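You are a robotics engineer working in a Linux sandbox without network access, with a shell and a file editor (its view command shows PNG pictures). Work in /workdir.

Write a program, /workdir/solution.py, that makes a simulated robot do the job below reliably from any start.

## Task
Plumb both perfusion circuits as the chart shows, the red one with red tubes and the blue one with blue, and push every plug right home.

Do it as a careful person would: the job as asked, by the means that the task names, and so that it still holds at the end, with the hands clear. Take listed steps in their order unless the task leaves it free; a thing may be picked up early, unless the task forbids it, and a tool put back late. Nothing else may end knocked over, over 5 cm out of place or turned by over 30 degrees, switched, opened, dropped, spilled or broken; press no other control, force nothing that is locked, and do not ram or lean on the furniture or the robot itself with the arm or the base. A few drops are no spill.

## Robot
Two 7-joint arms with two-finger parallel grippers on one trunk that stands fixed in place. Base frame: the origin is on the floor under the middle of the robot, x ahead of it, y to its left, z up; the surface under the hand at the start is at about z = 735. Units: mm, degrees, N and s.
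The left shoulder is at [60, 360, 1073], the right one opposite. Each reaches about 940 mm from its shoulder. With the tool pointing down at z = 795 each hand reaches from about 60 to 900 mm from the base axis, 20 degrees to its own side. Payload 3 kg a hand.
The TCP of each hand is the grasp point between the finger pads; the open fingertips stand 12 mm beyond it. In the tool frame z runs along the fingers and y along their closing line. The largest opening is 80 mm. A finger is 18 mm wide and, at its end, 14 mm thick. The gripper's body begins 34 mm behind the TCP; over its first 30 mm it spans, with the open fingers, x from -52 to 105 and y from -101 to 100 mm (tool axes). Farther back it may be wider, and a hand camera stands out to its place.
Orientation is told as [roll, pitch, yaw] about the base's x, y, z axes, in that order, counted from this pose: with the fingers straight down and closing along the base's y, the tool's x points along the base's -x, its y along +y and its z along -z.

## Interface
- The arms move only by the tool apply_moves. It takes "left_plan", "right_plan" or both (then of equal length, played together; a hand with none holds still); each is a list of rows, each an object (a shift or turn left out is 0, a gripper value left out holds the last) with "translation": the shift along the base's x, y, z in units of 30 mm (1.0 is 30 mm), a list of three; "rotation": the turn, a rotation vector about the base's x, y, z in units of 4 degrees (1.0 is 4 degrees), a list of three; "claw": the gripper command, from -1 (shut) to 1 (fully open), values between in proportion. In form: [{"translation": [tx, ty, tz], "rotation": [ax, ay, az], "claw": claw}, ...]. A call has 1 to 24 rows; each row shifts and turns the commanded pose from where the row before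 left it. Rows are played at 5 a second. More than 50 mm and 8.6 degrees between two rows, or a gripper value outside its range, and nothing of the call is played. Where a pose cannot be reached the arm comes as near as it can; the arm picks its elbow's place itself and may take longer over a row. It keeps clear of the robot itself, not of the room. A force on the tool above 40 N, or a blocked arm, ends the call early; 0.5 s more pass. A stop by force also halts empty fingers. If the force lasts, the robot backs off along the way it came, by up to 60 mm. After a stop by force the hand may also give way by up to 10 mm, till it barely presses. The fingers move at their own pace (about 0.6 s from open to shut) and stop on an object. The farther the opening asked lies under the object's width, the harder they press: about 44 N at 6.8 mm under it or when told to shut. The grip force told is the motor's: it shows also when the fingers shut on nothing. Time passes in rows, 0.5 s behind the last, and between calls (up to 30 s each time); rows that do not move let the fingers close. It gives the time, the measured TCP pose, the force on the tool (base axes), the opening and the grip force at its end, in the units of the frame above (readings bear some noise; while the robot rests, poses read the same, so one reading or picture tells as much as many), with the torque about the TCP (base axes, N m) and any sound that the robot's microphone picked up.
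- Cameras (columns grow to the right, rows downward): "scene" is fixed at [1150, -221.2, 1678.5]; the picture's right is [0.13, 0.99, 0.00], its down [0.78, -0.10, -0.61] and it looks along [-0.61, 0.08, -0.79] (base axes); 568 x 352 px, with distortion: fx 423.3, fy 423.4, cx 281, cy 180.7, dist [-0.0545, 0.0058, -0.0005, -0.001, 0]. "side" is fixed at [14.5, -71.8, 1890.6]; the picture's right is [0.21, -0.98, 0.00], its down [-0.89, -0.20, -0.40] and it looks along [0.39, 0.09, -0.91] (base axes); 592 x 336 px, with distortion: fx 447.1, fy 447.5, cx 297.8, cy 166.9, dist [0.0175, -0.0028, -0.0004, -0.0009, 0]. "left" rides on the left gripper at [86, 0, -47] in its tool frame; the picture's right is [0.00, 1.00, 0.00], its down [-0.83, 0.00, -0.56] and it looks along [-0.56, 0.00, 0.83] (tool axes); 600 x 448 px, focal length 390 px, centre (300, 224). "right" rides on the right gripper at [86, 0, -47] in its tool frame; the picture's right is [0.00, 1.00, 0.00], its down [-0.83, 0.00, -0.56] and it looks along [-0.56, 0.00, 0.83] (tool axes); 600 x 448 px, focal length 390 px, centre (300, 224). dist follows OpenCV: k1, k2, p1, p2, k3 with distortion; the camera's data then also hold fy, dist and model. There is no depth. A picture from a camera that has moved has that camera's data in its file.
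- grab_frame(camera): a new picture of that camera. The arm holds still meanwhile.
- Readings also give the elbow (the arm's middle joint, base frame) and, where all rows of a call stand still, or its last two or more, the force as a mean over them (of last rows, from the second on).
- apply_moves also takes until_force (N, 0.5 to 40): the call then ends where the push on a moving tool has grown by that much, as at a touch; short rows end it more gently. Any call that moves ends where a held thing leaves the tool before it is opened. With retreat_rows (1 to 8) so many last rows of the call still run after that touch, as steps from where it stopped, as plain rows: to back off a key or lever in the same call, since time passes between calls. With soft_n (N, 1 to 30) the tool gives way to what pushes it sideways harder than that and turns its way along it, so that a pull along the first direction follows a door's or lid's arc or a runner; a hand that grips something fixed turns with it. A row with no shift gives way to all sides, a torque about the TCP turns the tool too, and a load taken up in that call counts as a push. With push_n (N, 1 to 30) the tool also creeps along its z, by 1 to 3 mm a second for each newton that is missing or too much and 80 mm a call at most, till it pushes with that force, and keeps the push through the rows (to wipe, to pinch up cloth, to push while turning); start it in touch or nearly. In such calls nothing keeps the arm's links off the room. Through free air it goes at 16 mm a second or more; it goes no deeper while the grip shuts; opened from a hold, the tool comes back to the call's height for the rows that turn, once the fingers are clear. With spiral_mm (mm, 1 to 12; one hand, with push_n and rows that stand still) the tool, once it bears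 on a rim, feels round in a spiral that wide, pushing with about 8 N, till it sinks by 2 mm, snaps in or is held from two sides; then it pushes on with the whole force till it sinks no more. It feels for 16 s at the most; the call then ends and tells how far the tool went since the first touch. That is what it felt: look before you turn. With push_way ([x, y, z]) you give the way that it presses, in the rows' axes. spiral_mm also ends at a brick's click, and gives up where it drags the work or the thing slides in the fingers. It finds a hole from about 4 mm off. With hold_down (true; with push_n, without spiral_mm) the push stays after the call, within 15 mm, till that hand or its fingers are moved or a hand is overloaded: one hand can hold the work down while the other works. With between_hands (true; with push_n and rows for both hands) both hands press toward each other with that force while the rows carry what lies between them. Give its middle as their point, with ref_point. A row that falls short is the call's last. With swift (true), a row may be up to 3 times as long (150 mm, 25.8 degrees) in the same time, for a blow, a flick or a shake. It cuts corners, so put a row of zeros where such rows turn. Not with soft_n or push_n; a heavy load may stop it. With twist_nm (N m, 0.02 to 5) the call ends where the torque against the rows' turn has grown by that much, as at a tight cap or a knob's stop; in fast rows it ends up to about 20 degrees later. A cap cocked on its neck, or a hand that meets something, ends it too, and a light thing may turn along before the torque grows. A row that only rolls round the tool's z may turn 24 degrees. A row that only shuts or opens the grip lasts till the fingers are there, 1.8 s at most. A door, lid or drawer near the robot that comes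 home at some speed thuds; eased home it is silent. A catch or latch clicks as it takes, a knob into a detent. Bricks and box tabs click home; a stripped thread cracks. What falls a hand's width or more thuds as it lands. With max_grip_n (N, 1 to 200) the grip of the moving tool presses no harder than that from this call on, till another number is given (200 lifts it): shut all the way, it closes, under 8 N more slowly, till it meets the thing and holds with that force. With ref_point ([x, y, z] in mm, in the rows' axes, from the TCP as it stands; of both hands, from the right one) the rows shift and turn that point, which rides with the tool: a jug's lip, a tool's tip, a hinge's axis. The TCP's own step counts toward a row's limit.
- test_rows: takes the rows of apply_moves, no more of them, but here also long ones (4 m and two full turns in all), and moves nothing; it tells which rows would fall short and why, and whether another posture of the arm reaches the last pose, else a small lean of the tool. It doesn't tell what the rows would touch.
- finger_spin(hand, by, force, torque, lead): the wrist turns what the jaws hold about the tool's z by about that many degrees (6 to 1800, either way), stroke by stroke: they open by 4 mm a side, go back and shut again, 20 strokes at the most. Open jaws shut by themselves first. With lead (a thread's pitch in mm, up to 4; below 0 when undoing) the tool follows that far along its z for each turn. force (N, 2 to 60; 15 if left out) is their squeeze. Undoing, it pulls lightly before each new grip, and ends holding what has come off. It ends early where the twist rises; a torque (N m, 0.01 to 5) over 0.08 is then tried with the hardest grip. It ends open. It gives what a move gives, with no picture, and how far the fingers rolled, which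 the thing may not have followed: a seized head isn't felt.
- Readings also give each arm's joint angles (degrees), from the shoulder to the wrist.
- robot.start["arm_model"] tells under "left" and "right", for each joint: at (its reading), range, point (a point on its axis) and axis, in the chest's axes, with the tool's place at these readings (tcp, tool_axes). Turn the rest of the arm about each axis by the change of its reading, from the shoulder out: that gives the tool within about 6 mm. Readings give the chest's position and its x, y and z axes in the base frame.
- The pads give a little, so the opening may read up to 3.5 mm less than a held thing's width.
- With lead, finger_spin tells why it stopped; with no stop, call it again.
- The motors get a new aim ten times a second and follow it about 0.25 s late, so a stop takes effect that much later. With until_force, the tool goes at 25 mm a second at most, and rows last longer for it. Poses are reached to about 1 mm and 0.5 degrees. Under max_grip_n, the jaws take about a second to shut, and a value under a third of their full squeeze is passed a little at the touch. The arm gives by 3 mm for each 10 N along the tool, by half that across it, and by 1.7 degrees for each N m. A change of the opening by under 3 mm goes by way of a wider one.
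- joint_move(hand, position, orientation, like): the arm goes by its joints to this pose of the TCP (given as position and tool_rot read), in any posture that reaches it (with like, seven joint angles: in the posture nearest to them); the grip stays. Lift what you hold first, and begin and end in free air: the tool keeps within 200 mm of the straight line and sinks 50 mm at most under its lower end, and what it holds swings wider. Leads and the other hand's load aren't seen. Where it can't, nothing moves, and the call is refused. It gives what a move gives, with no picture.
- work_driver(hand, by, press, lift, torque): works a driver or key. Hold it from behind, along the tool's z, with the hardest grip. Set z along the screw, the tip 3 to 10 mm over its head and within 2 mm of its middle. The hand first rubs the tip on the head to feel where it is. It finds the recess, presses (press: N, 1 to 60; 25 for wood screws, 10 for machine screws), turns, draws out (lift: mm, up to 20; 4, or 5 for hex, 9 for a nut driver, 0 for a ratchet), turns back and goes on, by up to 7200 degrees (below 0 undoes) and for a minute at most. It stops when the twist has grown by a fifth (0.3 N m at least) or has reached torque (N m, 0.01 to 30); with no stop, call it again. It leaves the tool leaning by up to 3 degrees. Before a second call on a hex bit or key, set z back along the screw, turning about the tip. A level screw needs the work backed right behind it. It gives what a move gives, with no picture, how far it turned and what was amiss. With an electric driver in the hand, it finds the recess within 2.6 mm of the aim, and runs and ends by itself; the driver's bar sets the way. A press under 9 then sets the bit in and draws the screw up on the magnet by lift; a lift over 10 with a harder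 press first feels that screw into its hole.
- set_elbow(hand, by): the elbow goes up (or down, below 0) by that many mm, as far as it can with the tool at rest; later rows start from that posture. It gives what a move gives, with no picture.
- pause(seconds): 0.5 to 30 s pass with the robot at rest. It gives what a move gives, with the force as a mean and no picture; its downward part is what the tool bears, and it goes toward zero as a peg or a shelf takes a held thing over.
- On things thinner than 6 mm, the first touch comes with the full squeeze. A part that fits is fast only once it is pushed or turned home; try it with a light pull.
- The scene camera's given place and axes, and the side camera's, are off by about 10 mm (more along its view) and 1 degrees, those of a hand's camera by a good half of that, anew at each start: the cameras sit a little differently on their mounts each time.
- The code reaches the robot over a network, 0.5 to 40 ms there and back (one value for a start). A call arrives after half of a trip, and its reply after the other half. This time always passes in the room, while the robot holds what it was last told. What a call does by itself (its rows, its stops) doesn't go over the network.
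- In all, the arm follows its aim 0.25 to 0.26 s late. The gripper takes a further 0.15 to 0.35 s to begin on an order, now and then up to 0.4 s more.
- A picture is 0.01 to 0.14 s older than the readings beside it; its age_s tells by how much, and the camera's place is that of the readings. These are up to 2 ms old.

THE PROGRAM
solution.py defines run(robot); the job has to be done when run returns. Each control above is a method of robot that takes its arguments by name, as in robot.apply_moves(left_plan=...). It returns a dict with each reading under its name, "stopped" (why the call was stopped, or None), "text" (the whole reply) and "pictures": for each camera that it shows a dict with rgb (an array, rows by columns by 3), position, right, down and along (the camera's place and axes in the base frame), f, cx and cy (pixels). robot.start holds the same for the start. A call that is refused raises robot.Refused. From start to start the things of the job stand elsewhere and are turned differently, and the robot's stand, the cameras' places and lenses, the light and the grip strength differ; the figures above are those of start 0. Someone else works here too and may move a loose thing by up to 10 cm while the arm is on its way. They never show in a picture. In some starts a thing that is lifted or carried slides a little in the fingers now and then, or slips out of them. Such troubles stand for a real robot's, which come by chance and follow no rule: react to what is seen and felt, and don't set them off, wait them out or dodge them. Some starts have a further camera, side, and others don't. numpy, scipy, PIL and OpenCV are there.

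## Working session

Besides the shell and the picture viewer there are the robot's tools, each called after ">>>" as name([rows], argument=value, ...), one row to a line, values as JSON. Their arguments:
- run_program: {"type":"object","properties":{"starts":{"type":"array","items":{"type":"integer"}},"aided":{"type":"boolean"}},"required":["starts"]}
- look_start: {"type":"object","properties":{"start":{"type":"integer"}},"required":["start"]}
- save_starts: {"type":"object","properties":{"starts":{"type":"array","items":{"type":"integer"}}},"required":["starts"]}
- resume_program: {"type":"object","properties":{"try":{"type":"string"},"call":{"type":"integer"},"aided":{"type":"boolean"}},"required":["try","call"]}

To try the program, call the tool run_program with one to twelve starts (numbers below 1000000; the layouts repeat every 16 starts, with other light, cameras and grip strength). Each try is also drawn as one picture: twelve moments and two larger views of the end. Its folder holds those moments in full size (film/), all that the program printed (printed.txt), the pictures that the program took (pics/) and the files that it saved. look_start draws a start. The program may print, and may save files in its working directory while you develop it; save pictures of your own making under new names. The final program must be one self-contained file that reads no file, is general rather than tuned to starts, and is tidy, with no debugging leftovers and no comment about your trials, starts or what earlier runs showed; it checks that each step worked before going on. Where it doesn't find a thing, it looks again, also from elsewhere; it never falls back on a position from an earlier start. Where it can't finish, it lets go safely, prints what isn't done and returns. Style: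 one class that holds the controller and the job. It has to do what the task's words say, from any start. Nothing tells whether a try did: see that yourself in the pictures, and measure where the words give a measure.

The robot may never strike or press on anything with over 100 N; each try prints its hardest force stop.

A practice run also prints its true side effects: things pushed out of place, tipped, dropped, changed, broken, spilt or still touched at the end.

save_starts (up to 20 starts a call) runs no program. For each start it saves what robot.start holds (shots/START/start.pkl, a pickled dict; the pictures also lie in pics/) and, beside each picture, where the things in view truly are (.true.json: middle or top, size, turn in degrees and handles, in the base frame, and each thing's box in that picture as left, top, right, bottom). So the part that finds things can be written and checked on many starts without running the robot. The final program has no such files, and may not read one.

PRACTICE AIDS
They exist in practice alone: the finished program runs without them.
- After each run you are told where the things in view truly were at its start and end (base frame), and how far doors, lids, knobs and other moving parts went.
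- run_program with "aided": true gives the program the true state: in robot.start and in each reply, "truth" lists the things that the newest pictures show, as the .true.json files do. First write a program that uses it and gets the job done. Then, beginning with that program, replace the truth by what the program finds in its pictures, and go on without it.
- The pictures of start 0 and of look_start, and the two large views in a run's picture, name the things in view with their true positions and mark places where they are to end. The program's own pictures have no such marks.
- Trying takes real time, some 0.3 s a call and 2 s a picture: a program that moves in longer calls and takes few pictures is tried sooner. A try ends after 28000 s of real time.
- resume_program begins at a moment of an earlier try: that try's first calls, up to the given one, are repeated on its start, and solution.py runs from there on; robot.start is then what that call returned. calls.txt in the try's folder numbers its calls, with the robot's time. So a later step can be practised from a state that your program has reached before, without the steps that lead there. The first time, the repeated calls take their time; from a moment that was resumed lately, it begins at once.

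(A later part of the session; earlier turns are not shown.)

```bash
cd /workdir && cat dev/kin.py dev/base.py dev/proto.py dev/survey.py dev/data.py
```

```text
import sys; sys.path.insert(0,'/workdir/dev')
from base import *
class Arm:
    def __init__(s,m,chest):
        s.at=np.radians(m['at']); s.lo,s.hi=np.radians(m['range']).T
        s.pt=np.array(m['point'])+chest; s.ax=np.array([unit(a) for a in m['axis']])
        s.tcp=np.array(m['tcp'])+chest; s.R=np.array(m['tool_axes']).T
        s.K=np.array([np.cross(np.eye(3),a) for a in s.ax]); s.K2=s.K@s.K
    def fk(s,q):
        n=len(q); R=np.tile(np.eye(3),(n,1,1)); t=np.zeros((n,3)); P=[];A=[]
        d=q-s.at
        for j in range(7):
            p=R@s.pt[j]+t; P.append(p); A.append(R@s.ax[j])
            R=R@(np.eye(3)+np.sin(d[:,j])[:,None,None]*s.K[j]+(1-np.cos(d[:,j]))[:,None,None]*s.K2[j])
            t=p-R@s.pt[j]
        return R@s.tcp+t,R@s.R,np.stack(P,1),np.stack(A,1)
    def ik(s,p,R,q,it=60,soft=35):
        q=q.copy(); soft=np.radians(soft)
        for i in range(it):
            t,Q,P,A=s.fk(q)
            e=np.concatenate([(p-t)/300,Rot.from_matrix(R@Q.transpose(0,2,1)).as_rotvec()],1)
            J=np.concatenate([np.cross(A,t[:,None]-P)/300,A],2).transpose(0,2,1)
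            g=(np.maximum(0,s.lo+soft-q)**2-np.maximum(0,q-s.hi+soft)**2)/soft*(1.0 if i<it-6 else 0)
            dq=g+(J.transpose(0,2,1)@np.linalg.solve(J@J.transpose(0,2,1)+1e-3*np.eye(6),(e-(J@g[...,None])[...,0])[...,None]))[...,0]
            q=np.clip(q+dq*np.minimum(1,0.35/np.abs(dq).max(1,keepdims=True).clip(1e-9)),s.lo,s.hi)
        ok=np.linalg.norm(e,axis=1)<0.005
        return q,np.where(ok,np.degrees(np.minimum(q-s.lo,s.hi-q).min(1)),-1)
st=pickle.load(open('/workdir/shots/0/start.pkl','rb'))
ARM={h:Arm(st['arm_model'][h],np.array(st['chest position'])) for h in('left','right')}
if __name__=='__main__':
    log=pickle.load(open('runs/004_start0/log.pkl','rb'))
    for d in log[::3]:
        t=d['state']; p,R,P,A=ARM['left'].fk(np.radians([t['left_joint angles']])); print(np.round(p[0]-t['left_position'],1),np.round(R2rpy(R[0])-t['left_tool_rot'],1))
    rng=np.random.default_rng(0)
    ports=dict(F=(109,185,823),TI=(-31,30,785),TO=(-31,74,785),CI=(-116,90,777),CO=(-116,146,777),W=(-21,185,823))
    azs=np.arange(-180,180,30)
    for h,sg in(('left',1),('right',-1)):
      for rig in[(480,-165),(500,50),(640,-60)]:
        for alpha in(45,30):
          print(h,rig,'alpha',alpha,'az (0 front, 90 outer)',azs)
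          for k in('TI','CI','CO','F'):
            u,v,z=ports[k]; Rs=[];ps=[]
            for az in np.radians(azs):
                n=np.array([-np.cos(az),sg*np.sin(az),0]); Rs.append(toolR(-UP,n,alpha)); ps.append(np.array([rig[0]+u,rig[1]+sg*v,z+16])+9*n)
            a=ARM[h]; S=16
            q0=np.tile(a.at,(len(ps)*S,1))+rng.normal(size=(len(ps)*S,7))*[.7,.4,.7,.2,.8,.3,1.6]
            q,m=a.ik(np.repeat(ps,S,0),np.repeat(Rs,S,0),q0.clip(a.lo,a.hi))
            P=a.fk(q)[2]; m=np.where((P[:,3,2]>1000)&(P[:,3,1]>rig[1]-660+90),m,-1)
            print('  ',k,np.round(m.reshape(-1,S).max(1)).astype(int))
import time, pickle, os
import numpy as np, cv2
from scipy.spatial.transform import Rotation as Rot
R0=np.diag([-1.,1,-1])
def rpy2R(r): return Rot.from_euler('xyz',r,degrees=True).as_matrix()@R0
def R2rpy(R): return Rot.from_matrix(R@R0).as_euler('xyz',degrees=True)
class B:
    def __init__(s,robot):
        s.r=robot; s.last=robot.start; s.n=0; s.log=[]
    def pose(s,h): return np.array(s.last[h+'_position'],float), rpy2R(s.last[h+'_tool_rot'])
    def rows(s,h,p,R,claw=None,step=40,rstep=7.5):
        p0,Ra=s.pose(h)
        d=np.array(p)-p0; w=np.degrees(Rot.from_matrix(R@Ra.T).as_rotvec())
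        n=max(1,int(np.ceil(max(np.linalg.norm(d)/step,np.linalg.norm(w)/rstep))))
        row={'translation':list(d/n/30),'rotation':list(w/n/4)}
        if claw is not None: row['claw']=claw
        return [dict(row) for _ in range(n)]
    def call(s,name,**kw):
        t=time.time(); r=getattr(s.r,name)(**kw); dt=time.time()-t
        if 'left_position' in r: s.last=r
        print(name,'%.1fs'%dt,'t',r.get('time'),'stopped',r.get('stopped'),list(r.get('pictures',{}).keys()))
        return r
    def move(s,h,p,R,claw=None,step=40,rstep=7.5,**kw):
        rows=s.rows(h,p,R,claw,step,rstep)+[{}]*kw.pop('settle',2)
        for i in range(0,len(rows),24):
            r=s.call('apply_moves',**{h+'_plan':rows[i:i+24]},**kw)
            if r['stopped']: break
        print('  ',h,r[h+'_position'],r[h+'_tool_rot'],'F',r[h+'_force'],'w',r[h+'_grip_width'],r[h+'_joint angles'])
        return r
    def grab(s,c,tag=''):
        r=s.call('grab_frame',camera=c); p=r['pictures'][c]
        d=dict(p); d['cam']=c; d['tag']=tag; s.tr=d['truth']=r.get('truth')
        d['state']={k:v for k,v in s.last.items() if k not in('pictures',)}
        s.log.append(d); return p
    def save(s): pickle.dump(s.log,open('log.pkl','wb'))

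    def truth(s,name='red plug'):
        return [t for t in s.tr if t['name']==name]
def unit(v): v=np.array(v,float); return v/np.linalg.norm(v)
def toolR(d,n,alpha):
    """d plug direction, n unit normal on the camera's side (world); alpha angle of d from tool z toward tool x"""
    a=np.radians(alpha); d=unit(d); n=unit(n)
    z=np.cos(a)*d-np.sin(a)*n; x=np.sin(a)*d+np.cos(a)*n
    return np.stack([x,np.cross(z,x),z],1)
UP=np.array([0,0,1.])
from scipy.spatial.transform import Slerp
O=np.array([526.,-100.3,0])
PORT=dict(F=(109.5,185,823),PI=(83.6,89,785),PO=(83.6,41,785),TI=(-30.8,30,785.2),TO=(-30.8,74,785.2),CI=(-115.8,90,777.2),CO=(-115.8,146,777.2),W=(-20.7,185,823))
X=np.array([1.,0,0])
def azv(a): a=np.radians(a); return np.array([-np.cos(a),np.sin(a),0])
class P(B):
    def __init__(s,robot):
        B.__init__(s,robot); s.cmd={h:s.pose(h) for h in('left','right')}; s.tr=robot.start.get('truth')
    def path(s,poses,h='left',step=25,rstep=6,settle=1,claw=None,**kw):
        rows=[]
        for p,R in poses:
            d=p-s.cmd[h][0]; w=np.degrees(Rot.from_matrix(R@s.cmd[h][1].T).as_rotvec())
            n=max(1,int(np.ceil(max(np.linalg.norm(d)/step,np.linalg.norm(w)/rstep))))
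            rows+=[{'translation':list(d/30/n),'rotation':list(w/4/n)} for _ in range(n)]; s.cmd[h]=(np.array(p,float),R)
        rows+=[{} for _ in range(settle)]
        if claw is not None: rows[0]['claw']=claw
        for i in range(0,len(rows),24):
            r=s.last=s.r.apply_moves(**{h+'_plan':rows[i:i+24]},**kw)
            ex=[l for l in r['text'].split('\n') if not l.startswith(('left','right','chest','time'))]
            if ex: print('   ',ex)
            if r['stopped']: s.cmd[h]=s.pose(h); break
        print(h,r['time'],'err',np.round(s.pose(h)[0]-poses[-1][0],1),'F',r[h+'_force'],'w',r[h+'_grip_width'],np.round(r[h+'_joint angles']).astype(int),r['stopped'] or '')
        return r
    def claw(s,w,h='left',**kw):
        s.last=s.r.apply_moves(**{h+'_plan':[{'claw':w/40-1}]},**kw); print('claw',s.last[h+'_grip_width'],s.last[h+'_force'])
    def call(s,name,**kw): return getattr(s.r,name)(**kw)
    def plug(s,tube,end):
        t=s.tr[3*tube+1+end]; c=np.array(t['centre']); tilt=np.radians(t['tilt']); a=np.radians(t['yaw']+90)
        hor=np.array([np.cos(a),np.sin(a),0]); cs=np.array(s.tr[3*tube]['corners']); e=cs[np.argmin(np.linalg.norm((cs-c),axis=1))]
        if hor@(c-e)<0: hor=-hor
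        d=hor*np.sin(tilt)-UP*np.cos(tilt)
        return c+15*d,d
    def pick(s,tip,d,alpha,off,back=70):
        n=unit(UP-d*d[2]); R=toolR(d,n,alpha); tcp=tip-24*d+off*n
        a=UP if d[2]>-.2 else -R[:,2]
        s.path([(tcp+back*a+60*UP,R),(tcp+back*a,R)],claw=-.25); s.grab('left','pre')
        s.path([(tcp,R)],step=12); s.claw(0); s.grab('left','held')
        s.alpha=alpha; s.tip=R.T@(tip-tcp)
    def calib(s,tube,end):
        s.grab('left','hover'); t=s.tr[3*tube+1+end]; print(t); p,R=s.pose('left'); a=np.radians(s.alpha)
        s.tip=R.T@(np.array(t['centre'])-p)+15*np.array([np.sin(a),0,np.cos(a)]); s.tip[1]=0; print('tip',s.tip)
    def at(s,tip,d,n):
        R=toolR(d,n,s.alpha); return (O+np.array(tip)-R@s.tip,R)
    def insert(s,k,n,tube,end):
        d=X if k[0]=='P' else -UP; o=np.array(PORT[k])
        s.path([s.at(o-12*d,d,n)]); s.calib(tube,end); s.grab('right',k)
        s.path([s.at(o-2*d,d,n)])
        r=s.r.apply_moves(left_plan=[{}]*3,push_n=14,push_way=list(d),spiral_mm=4); s.last=r
        print([l for l in r['text'].split('\n') if not l.startswith(('left','right','chest'))],r['stopped'],r['left_force'])
        s.cmd['left']=p,R=s.pose('left'); print('depth',np.round(p+R@s.tip-O-o,1))
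        s.claw(26); s.path([(p-25*R[:,2],R),(p-60*R[:,2]+90*UP,R)]); s.grab('right','done '+k); print(s.tr[3*tube:3*tube+3])
dn=lambda az,t:(azv(az)*np.sin(np.radians(t))-UP*np.cos(np.radians(t)),azv(az)*np.cos(np.radians(t))+UP*np.sin(np.radians(t)))
import time, pickle, os
import numpy as np, cv2
from scipy.spatial.transform import Rotation as Rot
R0=np.diag([-1.,1,-1])
def rpy2R(r): return Rot.from_euler('xyz',r,degrees=True).as_matrix()@R0
def R2rpy(R): return Rot.from_matrix(R@R0).as_euler('xyz',degrees=True)
class B:
    def __init__(s,robot):
        s.r=robot; s.last=robot.start; s.n=0; s.log=[]
    def pose(s,h): return np.array(s.last[h+'_position'],float), rpy2R(s.last[h+'_tool_rot'])
    def rows(s,h,p,R,claw=None,step=40,rstep=7.5):
        p0,Ra=s.pose(h)
        d=np.array(p)-p0; w=np.degrees(Rot.from_matrix(R@Ra.T).as_rotvec())
        n=max(1,int(np.ceil(max(np.linalg.norm(d)/step,np.linalg.norm(w)/rstep))))
        row={'translation':list(d/n/30),'rotation':list(w/n/4)}
        if claw is not None: row['claw']=claw
        return [dict(row) for _ in range(n)]
    def call(s,name,**kw):
        t=time.time(); r=getattr(s.r,name)(**kw); dt=time.time()-t
        if 'left_position' in r: s.last=r
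        print(name,'%.1fs'%dt,'t',r.get('time'),'stopped',r.get('stopped'),list(r.get('pictures',{}).keys()))
        return r
    def move(s,h,p,R,claw=None,step=40,rstep=7.5,**kw):
        rows=s.rows(h,p,R,claw,step,rstep)+[{}]*kw.pop('settle',2)
        for i in range(0,len(rows),24):
            r=s.call('apply_moves',**{h+'_plan':rows[i:i+24]},**kw)
            if r['stopped']: break
        print('  ',h,r[h+'_position'],r[h+'_tool_rot'],'F',r[h+'_force'],'w',r[h+'_grip_width'],r[h+'_joint angles'])
        return r
    def grab(s,c,tag=''):
        r=s.call('grab_frame',camera=c); p=r['pictures'][c]
        d=dict(p); d['cam']=c; d['tag']=tag; s.tr=d['truth']=r.get('truth')
        d['state']={k:v for k,v in s.last.items() if k not in('pictures',)}
        s.log.append(d); return p
    def save(s): pickle.dump(s.log,open('log.pkl','wb'))

    def truth(s,name='red plug'):
        return [t for t in s.tr if t['name']==name]
def unit(v): v=np.array(v,float); return v/np.linalg.norm(v)
def toolR(d,n,alpha):
    """d plug direction, n unit normal on the camera's side (world); alpha angle of d from tool z toward tool x"""
    a=np.radians(alpha); d=unit(d); n=unit(n)
    z=np.cos(a)*d-np.sin(a)*n; x=np.sin(a)*d+np.cos(a)*n
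    return np.stack([x,np.cross(z,x),z],1)
UP=np.array([0,0,1.])
from scipy.spatial.transform import Slerp
O=np.array([526.,-100.3,0])
PORT=dict(F=(109.5,185,823),PI=(83.6,89,785),PO=(83.6,41,785),TI=(-30.8,30,785.2),TO=(-30.8,74,785.2),CI=(-115.8,90,777.2),CO=(-115.8,146,777.2),W=(-20.7,185,823))
X=np.array([1.,0,0])
def azv(a): a=np.radians(a); return np.array([-np.cos(a),np.sin(a),0])
class P(B):
    def __init__(s,robot):
        B.__init__(s,robot); s.cmd={h:s.pose(h) for h in('left','right')}; s.tr=robot.start.get('truth')
    def path(s,poses,h='left',step=25,rstep=6,settle=1,claw=None,**kw):
        rows=[]
        for p,R in poses:
            d=p-s.cmd[h][0]; w=np.degrees(Rot.from_matrix(R@s.cmd[h][1].T).as_rotvec())
            n=max(1,int(np.ceil(max(np.linalg.norm(d)/step,np.linalg.norm(w)/rstep))))
            rows+=[{'translation':list(d/30/n),'rotation':list(w/4/n)} for _ in range(n)]; s.cmd[h]=(np.array(p,float),R)
        rows+=[{} for _ in range(settle)]
        if claw is not None: rows[0]['claw']=claw
        for i in range(0,len(rows),24):
            r=s.last=s.r.apply_moves(**{h+'_plan':rows[i:i+24]},**kw)
            ex=[l for l in r['text'].split('\n') if not l.startswith(('left','right','chest','time'))]
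            if ex: print('   ',ex)
            if r['stopped']: s.cmd[h]=s.pose(h); break
        print(h,r['time'],'err',np.round(s.pose(h)[0]-poses[-1][0],1),'F',r[h+'_force'],'w',r[h+'_grip_width'],np.round(r[h+'_joint angles']).astype(int),r['stopped'] or '')
        return r
    def claw(s,w,h='left',**kw):
        s.last=s.r.apply_moves(**{h+'_plan':[{'claw':w/40-1}]},**kw); print('claw',s.last[h+'_grip_width'],s.last[h+'_force'])
    def call(s,name,**kw): return getattr(s.r,name)(**kw)
    def plug(s,tube,end):
        t=s.tr[3*tube+1+end]; c=np.array(t['centre']); tilt=np.radians(t['tilt']); a=np.radians(t['yaw']+90)
        hor=np.array([np.cos(a),np.sin(a),0]); cs=np.array(s.tr[3*tube]['corners']); e=cs[np.argmin(np.linalg.norm((cs-c),axis=1))]
        if hor@(c-e)<0: hor=-hor
        d=hor*np.sin(tilt)-UP*np.cos(tilt)
        return c+15*d,d
    def pick(s,tip,d,alpha,off,back=70):
        n=unit(UP-d*d[2]); R=toolR(d,n,alpha); tcp=tip-24*d+off*n
        a=UP if d[2]>-.2 else -R[:,2]
        s.path([(tcp+back*a+60*UP,R),(tcp+back*a,R)],claw=-.25); s.grab('left','pre')
        s.path([(tcp,R)],step=12); s.claw(0); s.grab('left','held')
        s.alpha=alpha; s.tip=R.T@(tip-tcp)
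    def calib(s,tube,end):
        s.grab('left','hover'); t=s.tr[3*tube+1+end]; print(t); p,R=s.pose('left'); a=np.radians(s.alpha)
        s.tip=R.T@(np.array(t['centre'])-p)+15*np.array([np.sin(a),0,np.cos(a)]); s.tip[1]=0; print('tip',s.tip)
    def at(s,tip,d,n):
        R=toolR(d,n,s.alpha); return (O+np.array(tip)-R@s.tip,R)
    def insert(s,k,n,tube,end):
        d=X if k[0]=='P' else -UP; o=np.array(PORT[k])
        s.path([s.at(o-12*d,d,n)]); s.calib(tube,end); s.grab('right',k)
        s.path([s.at(o-2*d,d,n)])
        r=s.r.apply_moves(left_plan=[{}]*3,push_n=14,push_way=list(d),spiral_mm=4); s.last=r
        print([l for l in r['text'].split('\n') if not l.startswith(('left','right','chest'))],r['stopped'],r['left_force'])
        s.cmd['left']=p,R=s.pose('left'); print('depth',np.round(p+R@s.tip-O-o,1))
        s.claw(26); s.path([(p-25*R[:,2],R),(p-60*R[:,2]+90*UP,R)]); s.grab('right','done '+k); print(s.tr[3*tube:3*tube+3])
dn=lambda az,t:(azv(az)*np.sin(np.radians(t))-UP*np.cos(np.radians(t)),azv(az)*np.cos(np.radians(t))+UP*np.sin(np.radians(t)))
class Arm:
    def __init__(s,m,chest):
        s.at=np.radians(m['at']); s.lo,s.hi=np.radians(m['range']).T
        s.pt=np.array(m['point'])+chest; s.ax=np.array([unit(a) for a in m['axis']])
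        s.tcp=np.array(m['tcp'])+chest; s.R=np.array(m['tool_axes']).T
        s.K=np.array([np.cross(np.eye(3),a) for a in s.ax]); s.K2=s.K@s.K
    def fk(s,q):
        n=len(q); R=np.tile(np.eye(3),(n,1,1)); t=np.zeros((n,3)); P=[];A=[]
        d=q-s.at
        for j in range(7):
            p=R@s.pt[j]+t; P.append(p); A.append(R@s.ax[j])
            R=R@(np.eye(3)+np.sin(d[:,j])[:,None,None]*s.K[j]+(1-np.cos(d[:,j]))[:,None,None]*s.K2[j])
            t=p-R@s.pt[j]
        return R@s.tcp+t,R@s.R,np.stack(P,1),np.stack(A,1)
    def ik(s,p,R,q,it=60,soft=35):
        q=q.copy(); soft=np.radians(soft)
        for i in range(it):
            t,Q,P,A=s.fk(q)
            e=np.concatenate([(p-t)/300,Rot.from_matrix(R@Q.transpose(0,2,1)).as_rotvec()],1)
            J=np.concatenate([np.cross(A,t[:,None]-P)/300,A],2).transpose(0,2,1)
            g=(np.maximum(0,s.lo+soft-q)**2-np.maximum(0,q-s.hi+soft)**2)/soft*(1.0 if i<it-6 else 0)
            dq=g+(J.transpose(0,2,1)@np.linalg.solve(J@J.transpose(0,2,1)+1e-3*np.eye(6),(e-(J@g[...,None])[...,0])[...,None]))[...,0]
            q=np.clip(q+dq*np.minimum(1,0.35/np.abs(dq).max(1,keepdims=True).clip(1e-9)),s.lo,s.hi)
        ok=np.linalg.norm(e,axis=1)<0.005
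        return q,np.where(ok,np.degrees(np.minimum(q-s.lo,s.hi-q).min(1)),-1)
from scipy.ndimage import map_coordinates
def proj(p,P):
    C=np.stack([p['right'],p['down'],p['along']],1); q=(P-p['position'])@C
    n=q[...,:2]/q[...,2:]
    if 'dist' in p:
        k=p['dist']; r2=(n**2).sum(-1,keepdims=True); n=n*(1+k[0]*r2+k[1]*r2**2)
    return n*p['f']+[p['cx'],p['cy']]
def coarse(views):
    pts=[];lab=[]
    for s,l in((1,0),(-1,1)):
        for (u,v,z,r) in[(109,185,88,12),(-21,185,88,12),(122,65,86,15)]:
            for a in range(6): pts.append((u+r*np.cos(a*1.047),s*(v+r*np.sin(a*1.047)),z)); lab.append(l)
        for u in(-42,-22):
            for v in(22,42,62,82): pts.append((u,s*v,50)); lab.append(l)
        for v in(80,100,120,140,156): pts.append((-134,s*v,21)); lab.append(l)
    pts=np.array(pts,float);lab=np.array(lab); maps=[]
    for p in views:
        im=p['rgb'].astype('f')+8; r,g,b=im.transpose(2,0,1)
        red=np.clip((r-np.maximum(g,b))/r*3-.6,0,1); blue=np.clip((b-r)/b*3-1,0,1)
        maps.append((p,[cv2.GaussianBlur(m,(0,0),2.5) for m in(red,blue)]))
    X=np.stack(np.meshgrid(np.arange(400,750,5),np.arange(-250,200,5),np.arange(-10,11,5)),-1).reshape(-1,3).astype(float)
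    c,s=np.cos(np.radians(X[:,2:])),np.sin(np.radians(X[:,2:]))
    P=np.stack([X[:,:1]+c*pts[:,0]-s*pts[:,1],X[:,1:2]+s*pts[:,0]+c*pts[:,1],735+pts[:,2]+0*c],-1); t=0
    for p,m in maps:
        uv=proj(p,P)
        for l in(0,1): t=t+map_coordinates(m[l],[uv[:,lab==l,1],uv[:,lab==l,0]],order=1).mean(1)
    return X[np.argmax(t)]
def run(robot):
    b=P(robot); st=robot.start; rng=np.random.default_rng(1)
    A={h:Arm(st['arm_model'][h],np.array(st['chest position'])) for h in('left','right')}
    def jm(h,p,R):
        a=A[h]
        q0=(a.at+rng.normal(size=(60,7))*[.4,.3,.4,.2,.4,.3,1.6]).clip(a.lo,a.hi)
        q,m=a.ik(np.array(p,float),R[None],q0,soft=20); E=a.fk(q)[2][:,3]
        i=np.argmax(np.minimum(m,20)*3+E[:,2]/10-np.degrees(np.abs(q[:,[2,4]]).sum(1))/4-1000*(m<0)); q=q[i]
        try: r=b.last=robot.joint_move(hand=h,position=list(map(float,p)),orientation=list(R2rpy(R)),like=list(np.degrees(q)))
        except robot.Refused as e: print('REFUSED',e); return
        b.cmd[h]=(np.array(p,float),R); b.q=(np.round(r[h+'_joint angles']).astype(int),round(m[i]))
    up=[{'translation':[0,0,1.]}]*3
    b.last=robot.apply_moves(left_plan=up,right_plan=up)
    jm('left',[400,300,1130],rpy2R([-20,0,0])); jm('right',[400,-380,1130],rpy2R([20,0,0]))
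    V=[b.grab(c,'park') for c in('scene','left','right')]
    x=coarse(V); print('rig',x); O=np.array([x[0],x[1],0])
    for h,sg in(('left',1),('right',-1)):
        def view(t,dist,az,tilt,tag):
            R=toolR(-UP,azv(az)*[1,sg,1],tilt-34); eye=O+np.array(t)*[1,sg,1]-dist*R@[-.56,0,.83]
            jm(h,eye-R@[86,0,-47],R); b.grab(h,tag); b.log[-1]['rig']=x
        view((-20,60,785),330,0,25,'cal')
        view((10,90,785),260,-30,48,'cal')
        view((-30,100,785),250,90,40,'cal')
        view((-30,100,785),230,160,10,'cal')
        view((-40,310,735),400,0,14,'tubes')
        view((20,360,735),400,45,25,'tubes')
        view((150,330,735),400,100,15,'tubes')
        view((280,0,860),400,10,55,'chart')
        jm(h,[330,x[1]+sg*400,1130],rpy2R([0,0,0]))
    b.save()
import pickle,glob,numpy as np,cv2
def survey(s): return pickle.load(open(glob.glob(f'/workdir/runs/01[01]_start{s}/log.pkl')[0],'rb'))
```

```bash
cd /workdir && cat dev/t_cal.py dev/t_plug.py; cat runs/008_start0/printed.txt | head -120; python3 -c "
import pickle,pprint
s=pickle.load(open('shots/0/start.pkl','rb'))
pprint.pprint(s['arm_model']); print([k for k in s])
"
```

```text
import sys,time; sys.path.insert(0,'dev')
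from data import *
exec(open('src/p0_head.py').read()+open('src/p2_see.py').read()+open('src/p3_plug.py').read())
np.set_printoptions(precision=2,suppress=True,linewidth=200)
offs=[];out={}
for s in range(16,32):
    L=survey(s); P=Plumber(SimpleNamespace(start={})); t=time.time()
    V=[P.view(d['cam'],d) for d in L]
    P.match_rig(V[:3]); o=P.origin.copy(); y0=np.degrees(np.arctan2(P.turn[1,0],P.turn[0,0])); t1=time.time()
    C=[v for v,d in zip(V,L) if d['tag']=='cal']
    ok=P.calibrate(C); t2=time.time()
    S=[x for v in C for x in P.sight_ports(v,3)]; m=P.adjust(S,0.15)
    print(s,ok,P.origin,'%.2f'%np.degrees(np.arctan2(P.turn[1,0],P.turn[0,0])),(o-P.origin)[:2].round(),y0.round(),'%.4f'%P.size,len(S),'miss %.2f %.2f'%(np.median(m),m.max()),*[np.r_[P.mount[h][:3],np.degrees(P.mount[h][3:])].round(1) for h in SIDE],'%.1f %.1f'%(t1-t,t2-t1))
    offs.append(list(P.port_offset.values())); out[s]=(P.origin,P.turn,P.mount,P.port_offset,P.balance,P.size)
pickle.dump(out,open('dev/cal.pkl','wb'))
for k,m,sd in zip(P.port_offset,np.mean(offs,0),np.std(offs,0)): print(k,m,sd)
import sys,time; sys.path.insert(0,'dev')
from data import *
exec(''.join(open(f'src/{f}.py').read() for f in('p0_head','p2_see','p3_plug')))
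np.set_printoptions(precision=1,suppress=True,linewidth=200)
cal=pickle.load(open('dev/cal.pkl','rb')); E=[]; ims=[]
for s in range(16,32):
    L=survey(s); P=Plumber(SimpleNamespace(start={})); P.origin,P.turn,P.mount,P.port_offset,P.balance,P.size=cal[s]
    for h in SIDE:
        D=[d for d in L if d['tag']=='tubes' and d['cam']==h]; V=[P.view(h,d) for d in D]; t=time.time()
        pl=P.find_plugs(V,COLOUR[h]); t=time.time()-t
        T=[x for x in D[1]['truth'] if x['name']==COLOUR[h]+' plug']; err=[]
        for x in T:
            p=min(pl,key=lambda p:np.linalg.norm(p.tip-15*p.axis-x['centre'])); e=p.tip-15*p.axis-x['centre']
            ye=(np.degrees(np.arctan2(p.axis[1],p.axis[0]))-x['yaw'])%180-90
            if np.linalg.norm(e)<8: E.append([e@p.axis,np.cross(e,p.axis)[2],e[2],ye,np.degrees(np.arccos(abs(p.axis[2])))-x['tilt']])
            else: err.append(x['centre'])
        print(s,h,len(pl),'%.1fs'%t,np.array([p.fit for p in pl])*10,'MISSED' if err else '',err or '')
        if len(pl)!=8 or err:
            im=D[1]['rgb'].copy()
            for p in pl:
                a,b=P.project(V[1],np.array([p.centre,p.tip+10*p.axis])).astype(int); cv2.arrowedLine(im,a,b,(0,255,0),1); cv2.putText(im,'%.2f'%p.fit,a+8,0,.4,(255,255,0))
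            cv2.putText(im,f'{s}',(4,14),0,.5,(255,255,0)); ims.append(im)
E=np.array(E); print(E.mean(0),E.std(0),np.abs(E).max(0))
ims=(ims+[np.zeros((448,600,3),np.uint8)]*6)[:6]; cv2.imwrite('v/m.png',np.vstack([np.hstack(ims[:3]),np.hstack(ims[3:])])[...,::-1])
left 57.7 err [-0.3 -0.6 -1. ] F [0.6, 0.0, -0.4] w 26.0 [ -10    5   20  124   -2   51 -108] 
left 62.2 err [ 0.6 -0.7  0. ] F [-0.2, 0.2, 0.2] w 29.6 [ -26   33   25  146  -12  -33 -200] 
left 63.2 err [ 1.4 -0.9 57.6] F [-0.6, 0.5, 0.3] w 29.6 [ -30   37   31  146   -5  -33 -209] 
claw 0.0 [-0.2, -0.1, 0.2]
left 72.7 err [ 2.1 -1.5 57.3] F [0.9, 0.9, 0.0] w 0.0 [-103  -36  140  118  -53    8  -81] 
left 73.6 err [ 1.9 -0.6 56.5] F [-0.6, 0.4, 0.0] w 0.0 [-106  -39  142  115  -52    6  -81] 
{'name': 'red plug', 'centre': [595.0, 297.0, 741.0], 'size': [13.0, 13.0, 30.0], 'yaw': -113.0, 'tilt': 90, 'foot_top_z': [735.0, 748.0]}
tip [-43.26866935   0.         105.21229487]
left 75.2 err [ 1.3 -1.  57.6] F [0.0, 0.2, 0.8] w 0.0 [-106  -24  144  118  -47   16  -94] 
['time: 87.8'] None [0.0, 0.6, 0.1]
depth [78.9 -2.1 57.9]
claw 26.2 [0.1, 0.5, -1.3]
left 90.8 err [-0.7  1.5  0.3] F [1.2, 0.6, 0.3] w 26.2 [-103  -17  139  110  -28   29 -118] 
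[{'name': 'red tube', 'centre': [474.0, 347.0, 739.0], 'corners': [[576.0, 305.0, 741.0], [372.0, 390.0, 741.0], [372.0, 390.0, 741.0], [576.0, 305.0, 741.0]], 'top_z': 741.0}, {'name': 'red plug', 'centre': [353.0, 398.0, 741.0], 'size': [13.0, 13.0, 30.0], 'yaw': -113.0, 'tilt': 90, 'foot_top_z': [735.0, 748.0]}, {'name': 'red plug', 'centre': [595.0, 297.0, 741.0], 'size': [13.0, 13.0, 30.0], 'yaw': -113.0, 'tilt': 90, 'foot_top_z': [735.0, 748.0]}]
left 97.1 err [-0.6 -0.5 -1.4] F [0.9, 0.2, 0.6] w 26.2 [-95 -13 133 119  23  70  27] 
[-186.8075728   504.16096693  741.        ] [-9.20504853e-01  3.90731128e-01 -6.12323400e-17]
left 101.9 err [-1.   0.4 -1.7] F [0.0, 0.7, 0.0] w 29.9 [-121  -27  127  145    6   62  -27] 
left 103.9 err [ 0.3 -1.   2.8] F [-2.5, 0.4, 22.2] w 29.9 [-129  -38  138  141   15   56  -31] 
claw 11.7 [1.2, 2.6, 21.1]
    ['stops so far: 1, the hardest at 40 N', 'stopped in row 2 (left hand): the force on the tool passed its limit at 40 N (the readings are from after the stop); the commanded pose is now the measured one']
left 106.0 err [ -68.3  453.1 -104.2] F [1.3, 0.2, 0.7] w 11.7 [-128  -38  138  142   16   55  -30] stopped in row 2 (left hand): the force on the tool passed its limit at 40 N (the readings are from after the stop); the commanded pose is now the measured one
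    ['stops so far: 1, the hardest at 40 N']
left 110.7 err [-1.4 -2.   0.1] F [-0.6, -0.4, 0.4] w 11.7 [-63 -63 119 125  35  12  54] 
    ['stops so far: 1, the hardest at 40 N']
left 111.7 err [-1.1 -0.3  0.3] F [-1.0, 0.1, 0.0] w 11.7 [-65 -65 122 124  36  10  55] 
{'name': 'red plug', 'centre': [497.0, -70.0, 812.0], 'size': [13.0, 13.0, 30.0], 'yaw': -80.0, 'tilt': 1, 'foot_top_z': [796.0, 827.0]}
tip [10.93135761  0.         23.65035823]
    ['stops so far: 1, the hardest at 40 N']
left 112.7 err [-0.9 -0.3 -0.7] F [-0.1, 0.2, -0.2] w 11.7 [-65 -66 123 124  36  10  56] 
['time: 116.3', 'the left tool went since the first touch: [0.7, 0.9, -7.6]', 'heard: snap', 'stops so far: 1, the hardest at 40 N', 'stopped in row 3 (left hand): it sank and bears again, or is held from two sides; the commanded pose is now the measured one'] stopped in row 3 (left hand): it sank and bears again, or is held from two sides; the commanded pose is now the measured one [0.0, 0.7, -0.1]
depth [ 0.2  0.1 -7.5]
claw 25.5 [-0.4, -0.6, -0.1]
    ['stops so far: 1, the hardest at 40 N']
left 119.4 err [-0.  -0.5  1.3] F [0.7, -0.2, -0.1] w 25.5 [-47 -60 105 131  32  22  55] 
[{'name': 'red tube', 'centre': [537.0, -2.0, 826.0], 'corners': [[576.0, 75.0, 773.0], [576.0, 75.0, 773.0], [494.0, -70.0, 818.0], [494.0, -70.0, 813.0]], 'top_z': 853.0}, {'name': 'red plug', 'centre': [495.0, -70.0, 792.0], 'size': [13.0, 13.0, 30.0], 'yaw': -80.0, 'tilt': 1, 'foot_top_z': [777.0, 807.0]}, {'name': 'red plug', 'centre': [583.0, 88.0, 757.0], 'size': [13.0, 13.0, 30.0], 'yaw': 5.0, 'tilt': 42, 'foot_top_z': [740.0, 774.0]}]
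    ['stops so far: 1, the hardest at 40 N']
left 122.0 err [ 0.5 -0.5  0. ] F [-1.0, 0.5, 0.2] w 25.5 [-35 -17  54 138  20  73   6] 
    ['stops so far: 1, the hardest at 40 N']
left 124.5 err [ 0.3  0.3 -0.8] F [0.2, 0.2, -0.4] w 29.7 [-31  26  50 142  -5  64  26] 
    ['stops so far: 1, the hardest at 40 N']
left 126.5 err [ 1.1 -0.5  1.4] F [0.4, 0.2, 1.2] w 29.7 [-24  37  40 139 -12  57  29] 
claw 11.2 [0.1, -0.4, 0.7]
    ['stops so far: 1, the hardest at 40 N']
left 130.6 err [-0.6  2.1  0.8] F [0.0, -0.3, -0.1] w 11.2 [-39   4  57 127  10  94  15] 
    ['stops so far: 1, the hardest at 40 N']
left 134.8 err [ 1.  -0.5 -0.4] F [0.5, -0.3, -0.2] w 11.2 [-43 -50 104 148  59   2  52] 
[{'name': 'red tube', 'centre': [479.0, 98.0, 924.0], 'corners': [[501.0, 141.0, 831.0], [501.0, 141.0, 831.0], [453.0, 33.0, 961.0], [453.0, 33.0, 961.0]], 'top_z': 981.0}, {'name': 'red plug', 'centre': [456.0, 25.0, 942.0], 'size': [13.0, 13.0, 30.0], 'yaw': -65.0, 'tilt': 25, 'foot_top_z': [925.0, 958.0]}, {'name': 'red plug', 'centre': [504.0, 145.0, 811.0], 'size': [13.0, 13.0, 30.0], 'yaw': 18.0, 'tilt': 14, 'foot_top_z': [794.0, 827.0]}]
    ['stops so far: 1, the hardest at 40 N']
left 136.3 err [ 0.7 -1.3 -1.2] F [0.2, 0.9, 0.4] w 11.2 [-63 -50 125 139  61  -9  53] 
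[{'name': 'red tube', 'centre': [494.0, 86.0, 858.0], 'corners': [[504.0, 135.0, 771.0], [504.0, 135.0, 771.0], [473.0, 13.0, 880.0], [473.0, 13.0, 880.0]], 'top_z': 903.0}, {'name': 'red plug', 'centre': [475.0, 4.0, 861.0], 'size': [13.0, 13.0, 30.0], 'yaw': -65.0, 'tilt': 25, 'foot_top_z': [845.0, 878.0]}, {'name': 'red plug', 'centre': [503.0, 137.0, 750.0], 'size': [13.0, 13.0, 30.0], 'yaw': 28.0, 'tilt': 8, 'foot_top_z': [734.0, 766.0]}]
    ['stops so far: 1, the hardest at 40 N']
left 138.1 err [-0.4  0.   0.3] F [1.2, 0.2, -0.7] w 11.2 [-58 -71 115 127  46  21  55] 
    ['stops so far: 1, the hardest at 40 N']
left 139.1 err [-0.1 -0.9 -0.3] F [-0.1, 0.1, -0.5] w 11.2 [-59 -72 117 126  46  20  56] 
{'name': 'red plug', 'centre': [496.0, -27.0, 811.0], 'size': [13.0, 13.0, 30.0], 'yaw': -70.0, 'tilt': 1, 'foot_top_z': [796.0, 826.0]}
tip [ 9.86685194  0.         25.32037105]
    ['stops so far: 1, the hardest at 40 N']
left 140.1 err [-0.8  0.7  0.6] F [0.0, 0.3, 0.1] w 11.2 [-60 -72 118 126  47  19  56] 
['time: 143.4', 'the left tool went since the first touch: [-0.3, -0.1, -6.1]', 'heard: snap', 'stops so far: 1, the hardest at 40 N', 'stopped in row 3 (left hand): it sank and bears again, or is held from two sides; the commanded pose is now the measured one'] stopped in row 3 (left hand): it sank and bears again, or is held from two sides; the commanded pose is now the measured one [-0.4, 0.5, 1.7]
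depth [-0.2  0.2 -7.6]
claw 26.2 [1.0, 0.0, 0.3]
    ['stops so far: 1, the hardest at 40 N']
left 146.5 err [ 0.9 -0.2  0.8] F [-0.2, -0.3, -1.1] w 26.2 [-44 -68 101 132  39  32  57] 
[{'name': 'red tube', 'centre': [537.0, 45.0, 814.0], 'corners': [[570.0, 128.0, 760.0], [570.0, 128.0, 760.0], [495.0, -26.0, 818.0], [495.0, -26.0, 813.0]], 'top_z': 843.0}, {'name': 'red plug', 'centre': [495.0, -26.0, 792.0], 'size': [13.0, 13.0, 30.0], 'yaw': -70.0, 'tilt': 0, 'foot_top_z': [777.0, 807.0]}, {'name': 'red plug', 'centre': [573.0, 144.0, 746.0], 'size': [13.0, 13.0, 30.0], 'yaw': -3.0, 'tilt': 48, 'foot_top_z': [730.0, 762.0]}]
    ['stops so far: 1, the hardest at 40 N']
left 149.3 err [0.3 0.3 0.6] F [0.8, 0.3, 0.3] w 26.2 [-82 -21 103 119  28  83   8] 
{'left': {'at': [11.44, 3.18, 5.26, 120.91, -0.35, 55.93, 16.89],
          'axis': [[0.0, 0.0, -1.0],
                   [0.1984, 0.9801, 0.0],
                   [-0.0543, 0.011, -0.9985],
                   [0.2872, 0.9579, -0.0051],
                   [-0.7927, 0.2406, 0.5602],
                   [0.2905, 0.9569, 0.0],
                   [-0.0001, 0.0, 1.0]],
          'point': [[60.0, 360.0, 0.0],
                    [60.0, 360.0, 0.0],
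                    [77.2, 356.5, 315.5],
                    [156.1, 332.8, 311.0],
                    [504.8, 227.5, 164.2],
                    [504.8, 227.5, 164.2],
                    [589.0, 201.9, 57.2]],
          'range': [[-164.0, 164.0],
                    [-99.0, 99.0],
                    [-164.0, 164.0],
                    [6.0, 174.0],
                    [-164.0, 164.0],
                    [-33.0, 179.0],
                    [-209.0, 119.0]],
          'slides': [False, False, False, False, False, False, False],
          'tcp': [589.0, 201.9, -42.8],
          'tool_axes': [[-1.0, 0.0, -0.0001],
                        [0.0, 1.0, 0.0],
                        [0.0001, 0.0, -1.0]]},
 'right': {'at': [0.96, -5.67, 3.26, 128.2, 0.38, 57.47, 4.0],
           'axis': [[0.0, 0.0, 1.0],
                    [-0.0167, 0.9999, 0.0],
                    [-0.0989, -0.0017, 0.9951],
                    [-0.0733, 0.9973, -0.0056],
                    [0.841, 0.0588, -0.5378],
                    [-0.0697, 0.9976, 0.0],
                    [0.0, 0.0, -1.0]],
           'point': [[60.0, -360.0, 0.0],
                     [60.0, -360.0, 0.0],
                     [28.8, -360.5, 314.5],
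                     [110.6, -354.5, 322.6],
                     [477.8, -328.2, 185.6],
                     [477.8, -328.2, 185.6],
                     [565.6, -322.1, 78.6]],
           'range': [[-164.0, 164.0],
                     [-99.0, 99.0],
                     [-164.0, 164.0],
                     [6.0, 174.0],
                     [-164.0, 164.0],
                     [-33.0, 179.0],
                     [-209.0, 119.0]],
           'slides': [False, False, False, False, False, False, False],
           'tcp': [565.6, -322.1, -21.4],
           'tool_axes': [[-1.0, 0.0001, 0.0],
                         [0.0001, 1.0, 0.0],
                         [0.0, 0.0, -1.0]]}}
['stopped', 'text', 'time', 'left_position', 'left_tool_rot', 'left_force', 'left_wrist_torque', 'left_grip_width', 'left_grasp_force', 'left_joint angles', 'left_elbow', 'right_position', 'right_tool_rot', 'right_force', 'right_wrist_torque', 'right_grip_width', 'right_grasp_force', 'right_joint angles', 'right_elbow', 'chest position', 'chest axes', 'pictures', 'arm_model']
```

View /workdir/start0/pics/000_scene.png

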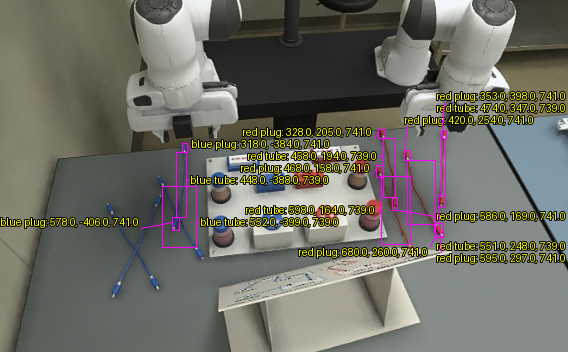

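```bash
cd /workdir && ls runs/008_start0 runs/008_start0/pics runs/008_start0/film runs/007_start0 runs/007_start0/pics; ls v
```

```text
runs/007_start0:
calls.txt
film
film.png
log.pkl
pics
printed.txt
solution.py

runs/007_start0/pics:
000_left.json
000_left.png
000_right.json
000_right.png
000_scene.json
000_scene.png
000_side.json
000_side.png
005_left.json
005_left.png
009_left.json
009_left.png
013_right.json
013_right.png
015_left.json
015_left.png
016_right.json
016_right.png
022_right.json
022_right.png
026_left.json
026_left.png
027_right.json
027_right.png
029_left.json
029_left.png
033_left.json
033_left.png
035_right.json
035_right.png
039_left.json
039_left.png
040_right.json
040_right.png
046_right.json
046_right.png
047_scene.json
047_scene.png
048_side.json
048_side.png

runs/008_start0:
calls.txt
film
film.png
log.pkl
pics
printed.txt
solution.py

runs/008_start0/film:
00_0s.png
01_12s.png
02_26s.png
03_41s.png
04_52s.png
05_63s.png
06_75s.png
07_96s.png
08_111s.png
09_125s.png
10_143s.png
11_149s.png

runs/008_start0/pics:
049_side.json
049_side.png
050_right.json
050_right.png
054_left.json
054_left.png
058_left.json
058_left.png
063_left.json
063_left.png
064_right.json
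064_right.png
071_right.json
071_right.png
075_left.json
075_left.png
078_left.json
078_left.png
081_left.json
081_left.png
083_right.json
083_right.png
087_left.json
087_left.png
088_right.json
088_right.png
094_right.json
094_right.png
096_left.json
096_left.png
099_left.json
099_left.png
102_left.json
102_left.png
106_right.json
106_right.png
108_right.json
108_right.png
111_left.json
111_left.png
112_right.json
112_right.png
118_right.json
118_right.png
120_left.json
120_left.png
121_scene.json
121_scene.png
122_side.json
122_side.png
a.png
b.png
left0.png
left1.png
m.png
right0.png
right1.png
s0.png
scenes0.png
scenes1.png
sd0.png
side0.png
side1.png
```

```bash
cd /workdir && python3 -c "
import cv2,numpy as np
fs=['007_start0/pics/009_left','007_start0/pics/015_left','007_start0/pics/022_right','007_start0/pics/046_right','008_start0/pics/081_left','008_start0/pics/088_right','008_start0/pics/102_left','008_start0/pics/111_left','008_start0/pics/118_right']
ims=[cv2.imread('runs/'+f+'.png') for f in fs]
cv2.imwrite('v/m.png',np.vstack([np.hstack(ims[i:i+3]) for i in (0,3,6)]))
"; sed -n '/^def run/,$p' runs/007_start0/solution.py;  sed -n '/^def run/,$p' runs/008_start0/solution.py
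```

```text
def run(robot):
    b=P(robot)
    b.path([(np.array([470,-330,1000.]),rpy2R([50,15,20]))],h='right',step=40,rstep=8)
    b.path([(np.array([600,260,1000.]),rpy2R([0,0,-90]))],step=40,rstep=8)
    tip,d=b.plug(2,1); b.pick(tip,d,50,9)
    p,R=b.cmd['left']
    b.path([(p+[-40,0,130],R),(p+[-60,0,230],R),b.at((0,89,970),X,UP),b.at((0,89,830),X,UP),b.at((55,89,800),X,UP)])
    b.grab('right','carry')
    b.insert('PI',UP,2,1)
    b.path([(O+[-100,100,1000],rpy2R([0,0,-90])),(O+[-100,100,950],rpy2R([0,20,0]))],step=40,rstep=8); b.grab('left','tail');b.grab('right','tail')
    tip,d=b.plug(2,0); print(tip-O,d); b.pick(tip,d,45,6)
    dn=lambda az,t:(azv(az)*np.sin(np.radians(t))-UP*np.cos(np.radians(t)),azv(az)*np.cos(np.radians(t))+UP*np.sin(np.radians(t)))
    b.path([b.at((-160,95,810),*dn(0,55)),b.at((-90,170,860),*dn(40,40))]); b.grab('right','carry')
    b.path([b.at((40,210,870),*dn(80,20)),b.at((109,185,860),*dn(100,0))])
    b.insert('F',azv(100),2,0)
    b.grab('scene');b.grab('side')
    b.save()
def run(robot):
    b=P(robot); b.grab('right')
    b.path([(np.array([600,260,1000.]),rpy2R([0,0,-120]))],step=40,rstep=8)
    tip,d=b.plug(3,1); b.pick(tip,d,50,10)
    p,R=b.cmd['left']
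    b.path([(p+[-40,0,130],R),(p+[-60,0,230],R),b.at((0,41,970),X,UP),b.at((-10,41,830),X,UP),b.at((55,41,800),X,UP)])
    b.insert('PO',UP,3,1)
    b.path([(O+[-100,100,1000],rpy2R([0,0,-90])),(O+[-100,100,980],rpy2R([0,20,0]))],step=40,rstep=8); b.grab('left','tail')
    tip,d=b.plug(3,0); print(tip-O,d); b.pick(tip,d,45,6)
    b.path([b.at((-165,41,810),*dn(0,55)),b.at((-100,35,830),*dn(0,25))]); b.grab('right','carry')
    b.path([b.at((-31,30,820),*dn(-10,0))])
    b.insert('TI',azv(-10),3,0)
    b.path([(np.array([420,200,1000.]),rpy2R([0,20,0]))],step=40,rstep=8); b.grab('left','after')
    tip,d=b.plug(1,0); b.pick(tip,d,45,10)
    p,R=b.cmd['left']
    b.path([(p+[40,0,130],R),(p+[60,0,250],R)])
    t=azv(70); Q=Rot.from_rotvec(np.radians(25)*np.cross(UP,t)).as_matrix()
    b.path([b.at((-70,120,930),Q@-UP,Q@azv(-25))]); b.grab('right','hang'); print(b.tr[3:6])
    b.path([b.at((-50,100,850),Q@-UP,Q@azv(-25))]); b.grab('right','land'); print(b.tr[3:6])
    b.path([b.at((-31,74,815),-UP,azv(-20))])
    b.insert('TO',azv(-20),1,0)
    b.path([(np.array([470,120,1000.]),rpy2R([0,25,0]))],step=40,rstep=8); b.grab('left','after')
    b.grab('scene');b.grab('side')
    b.save()
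```

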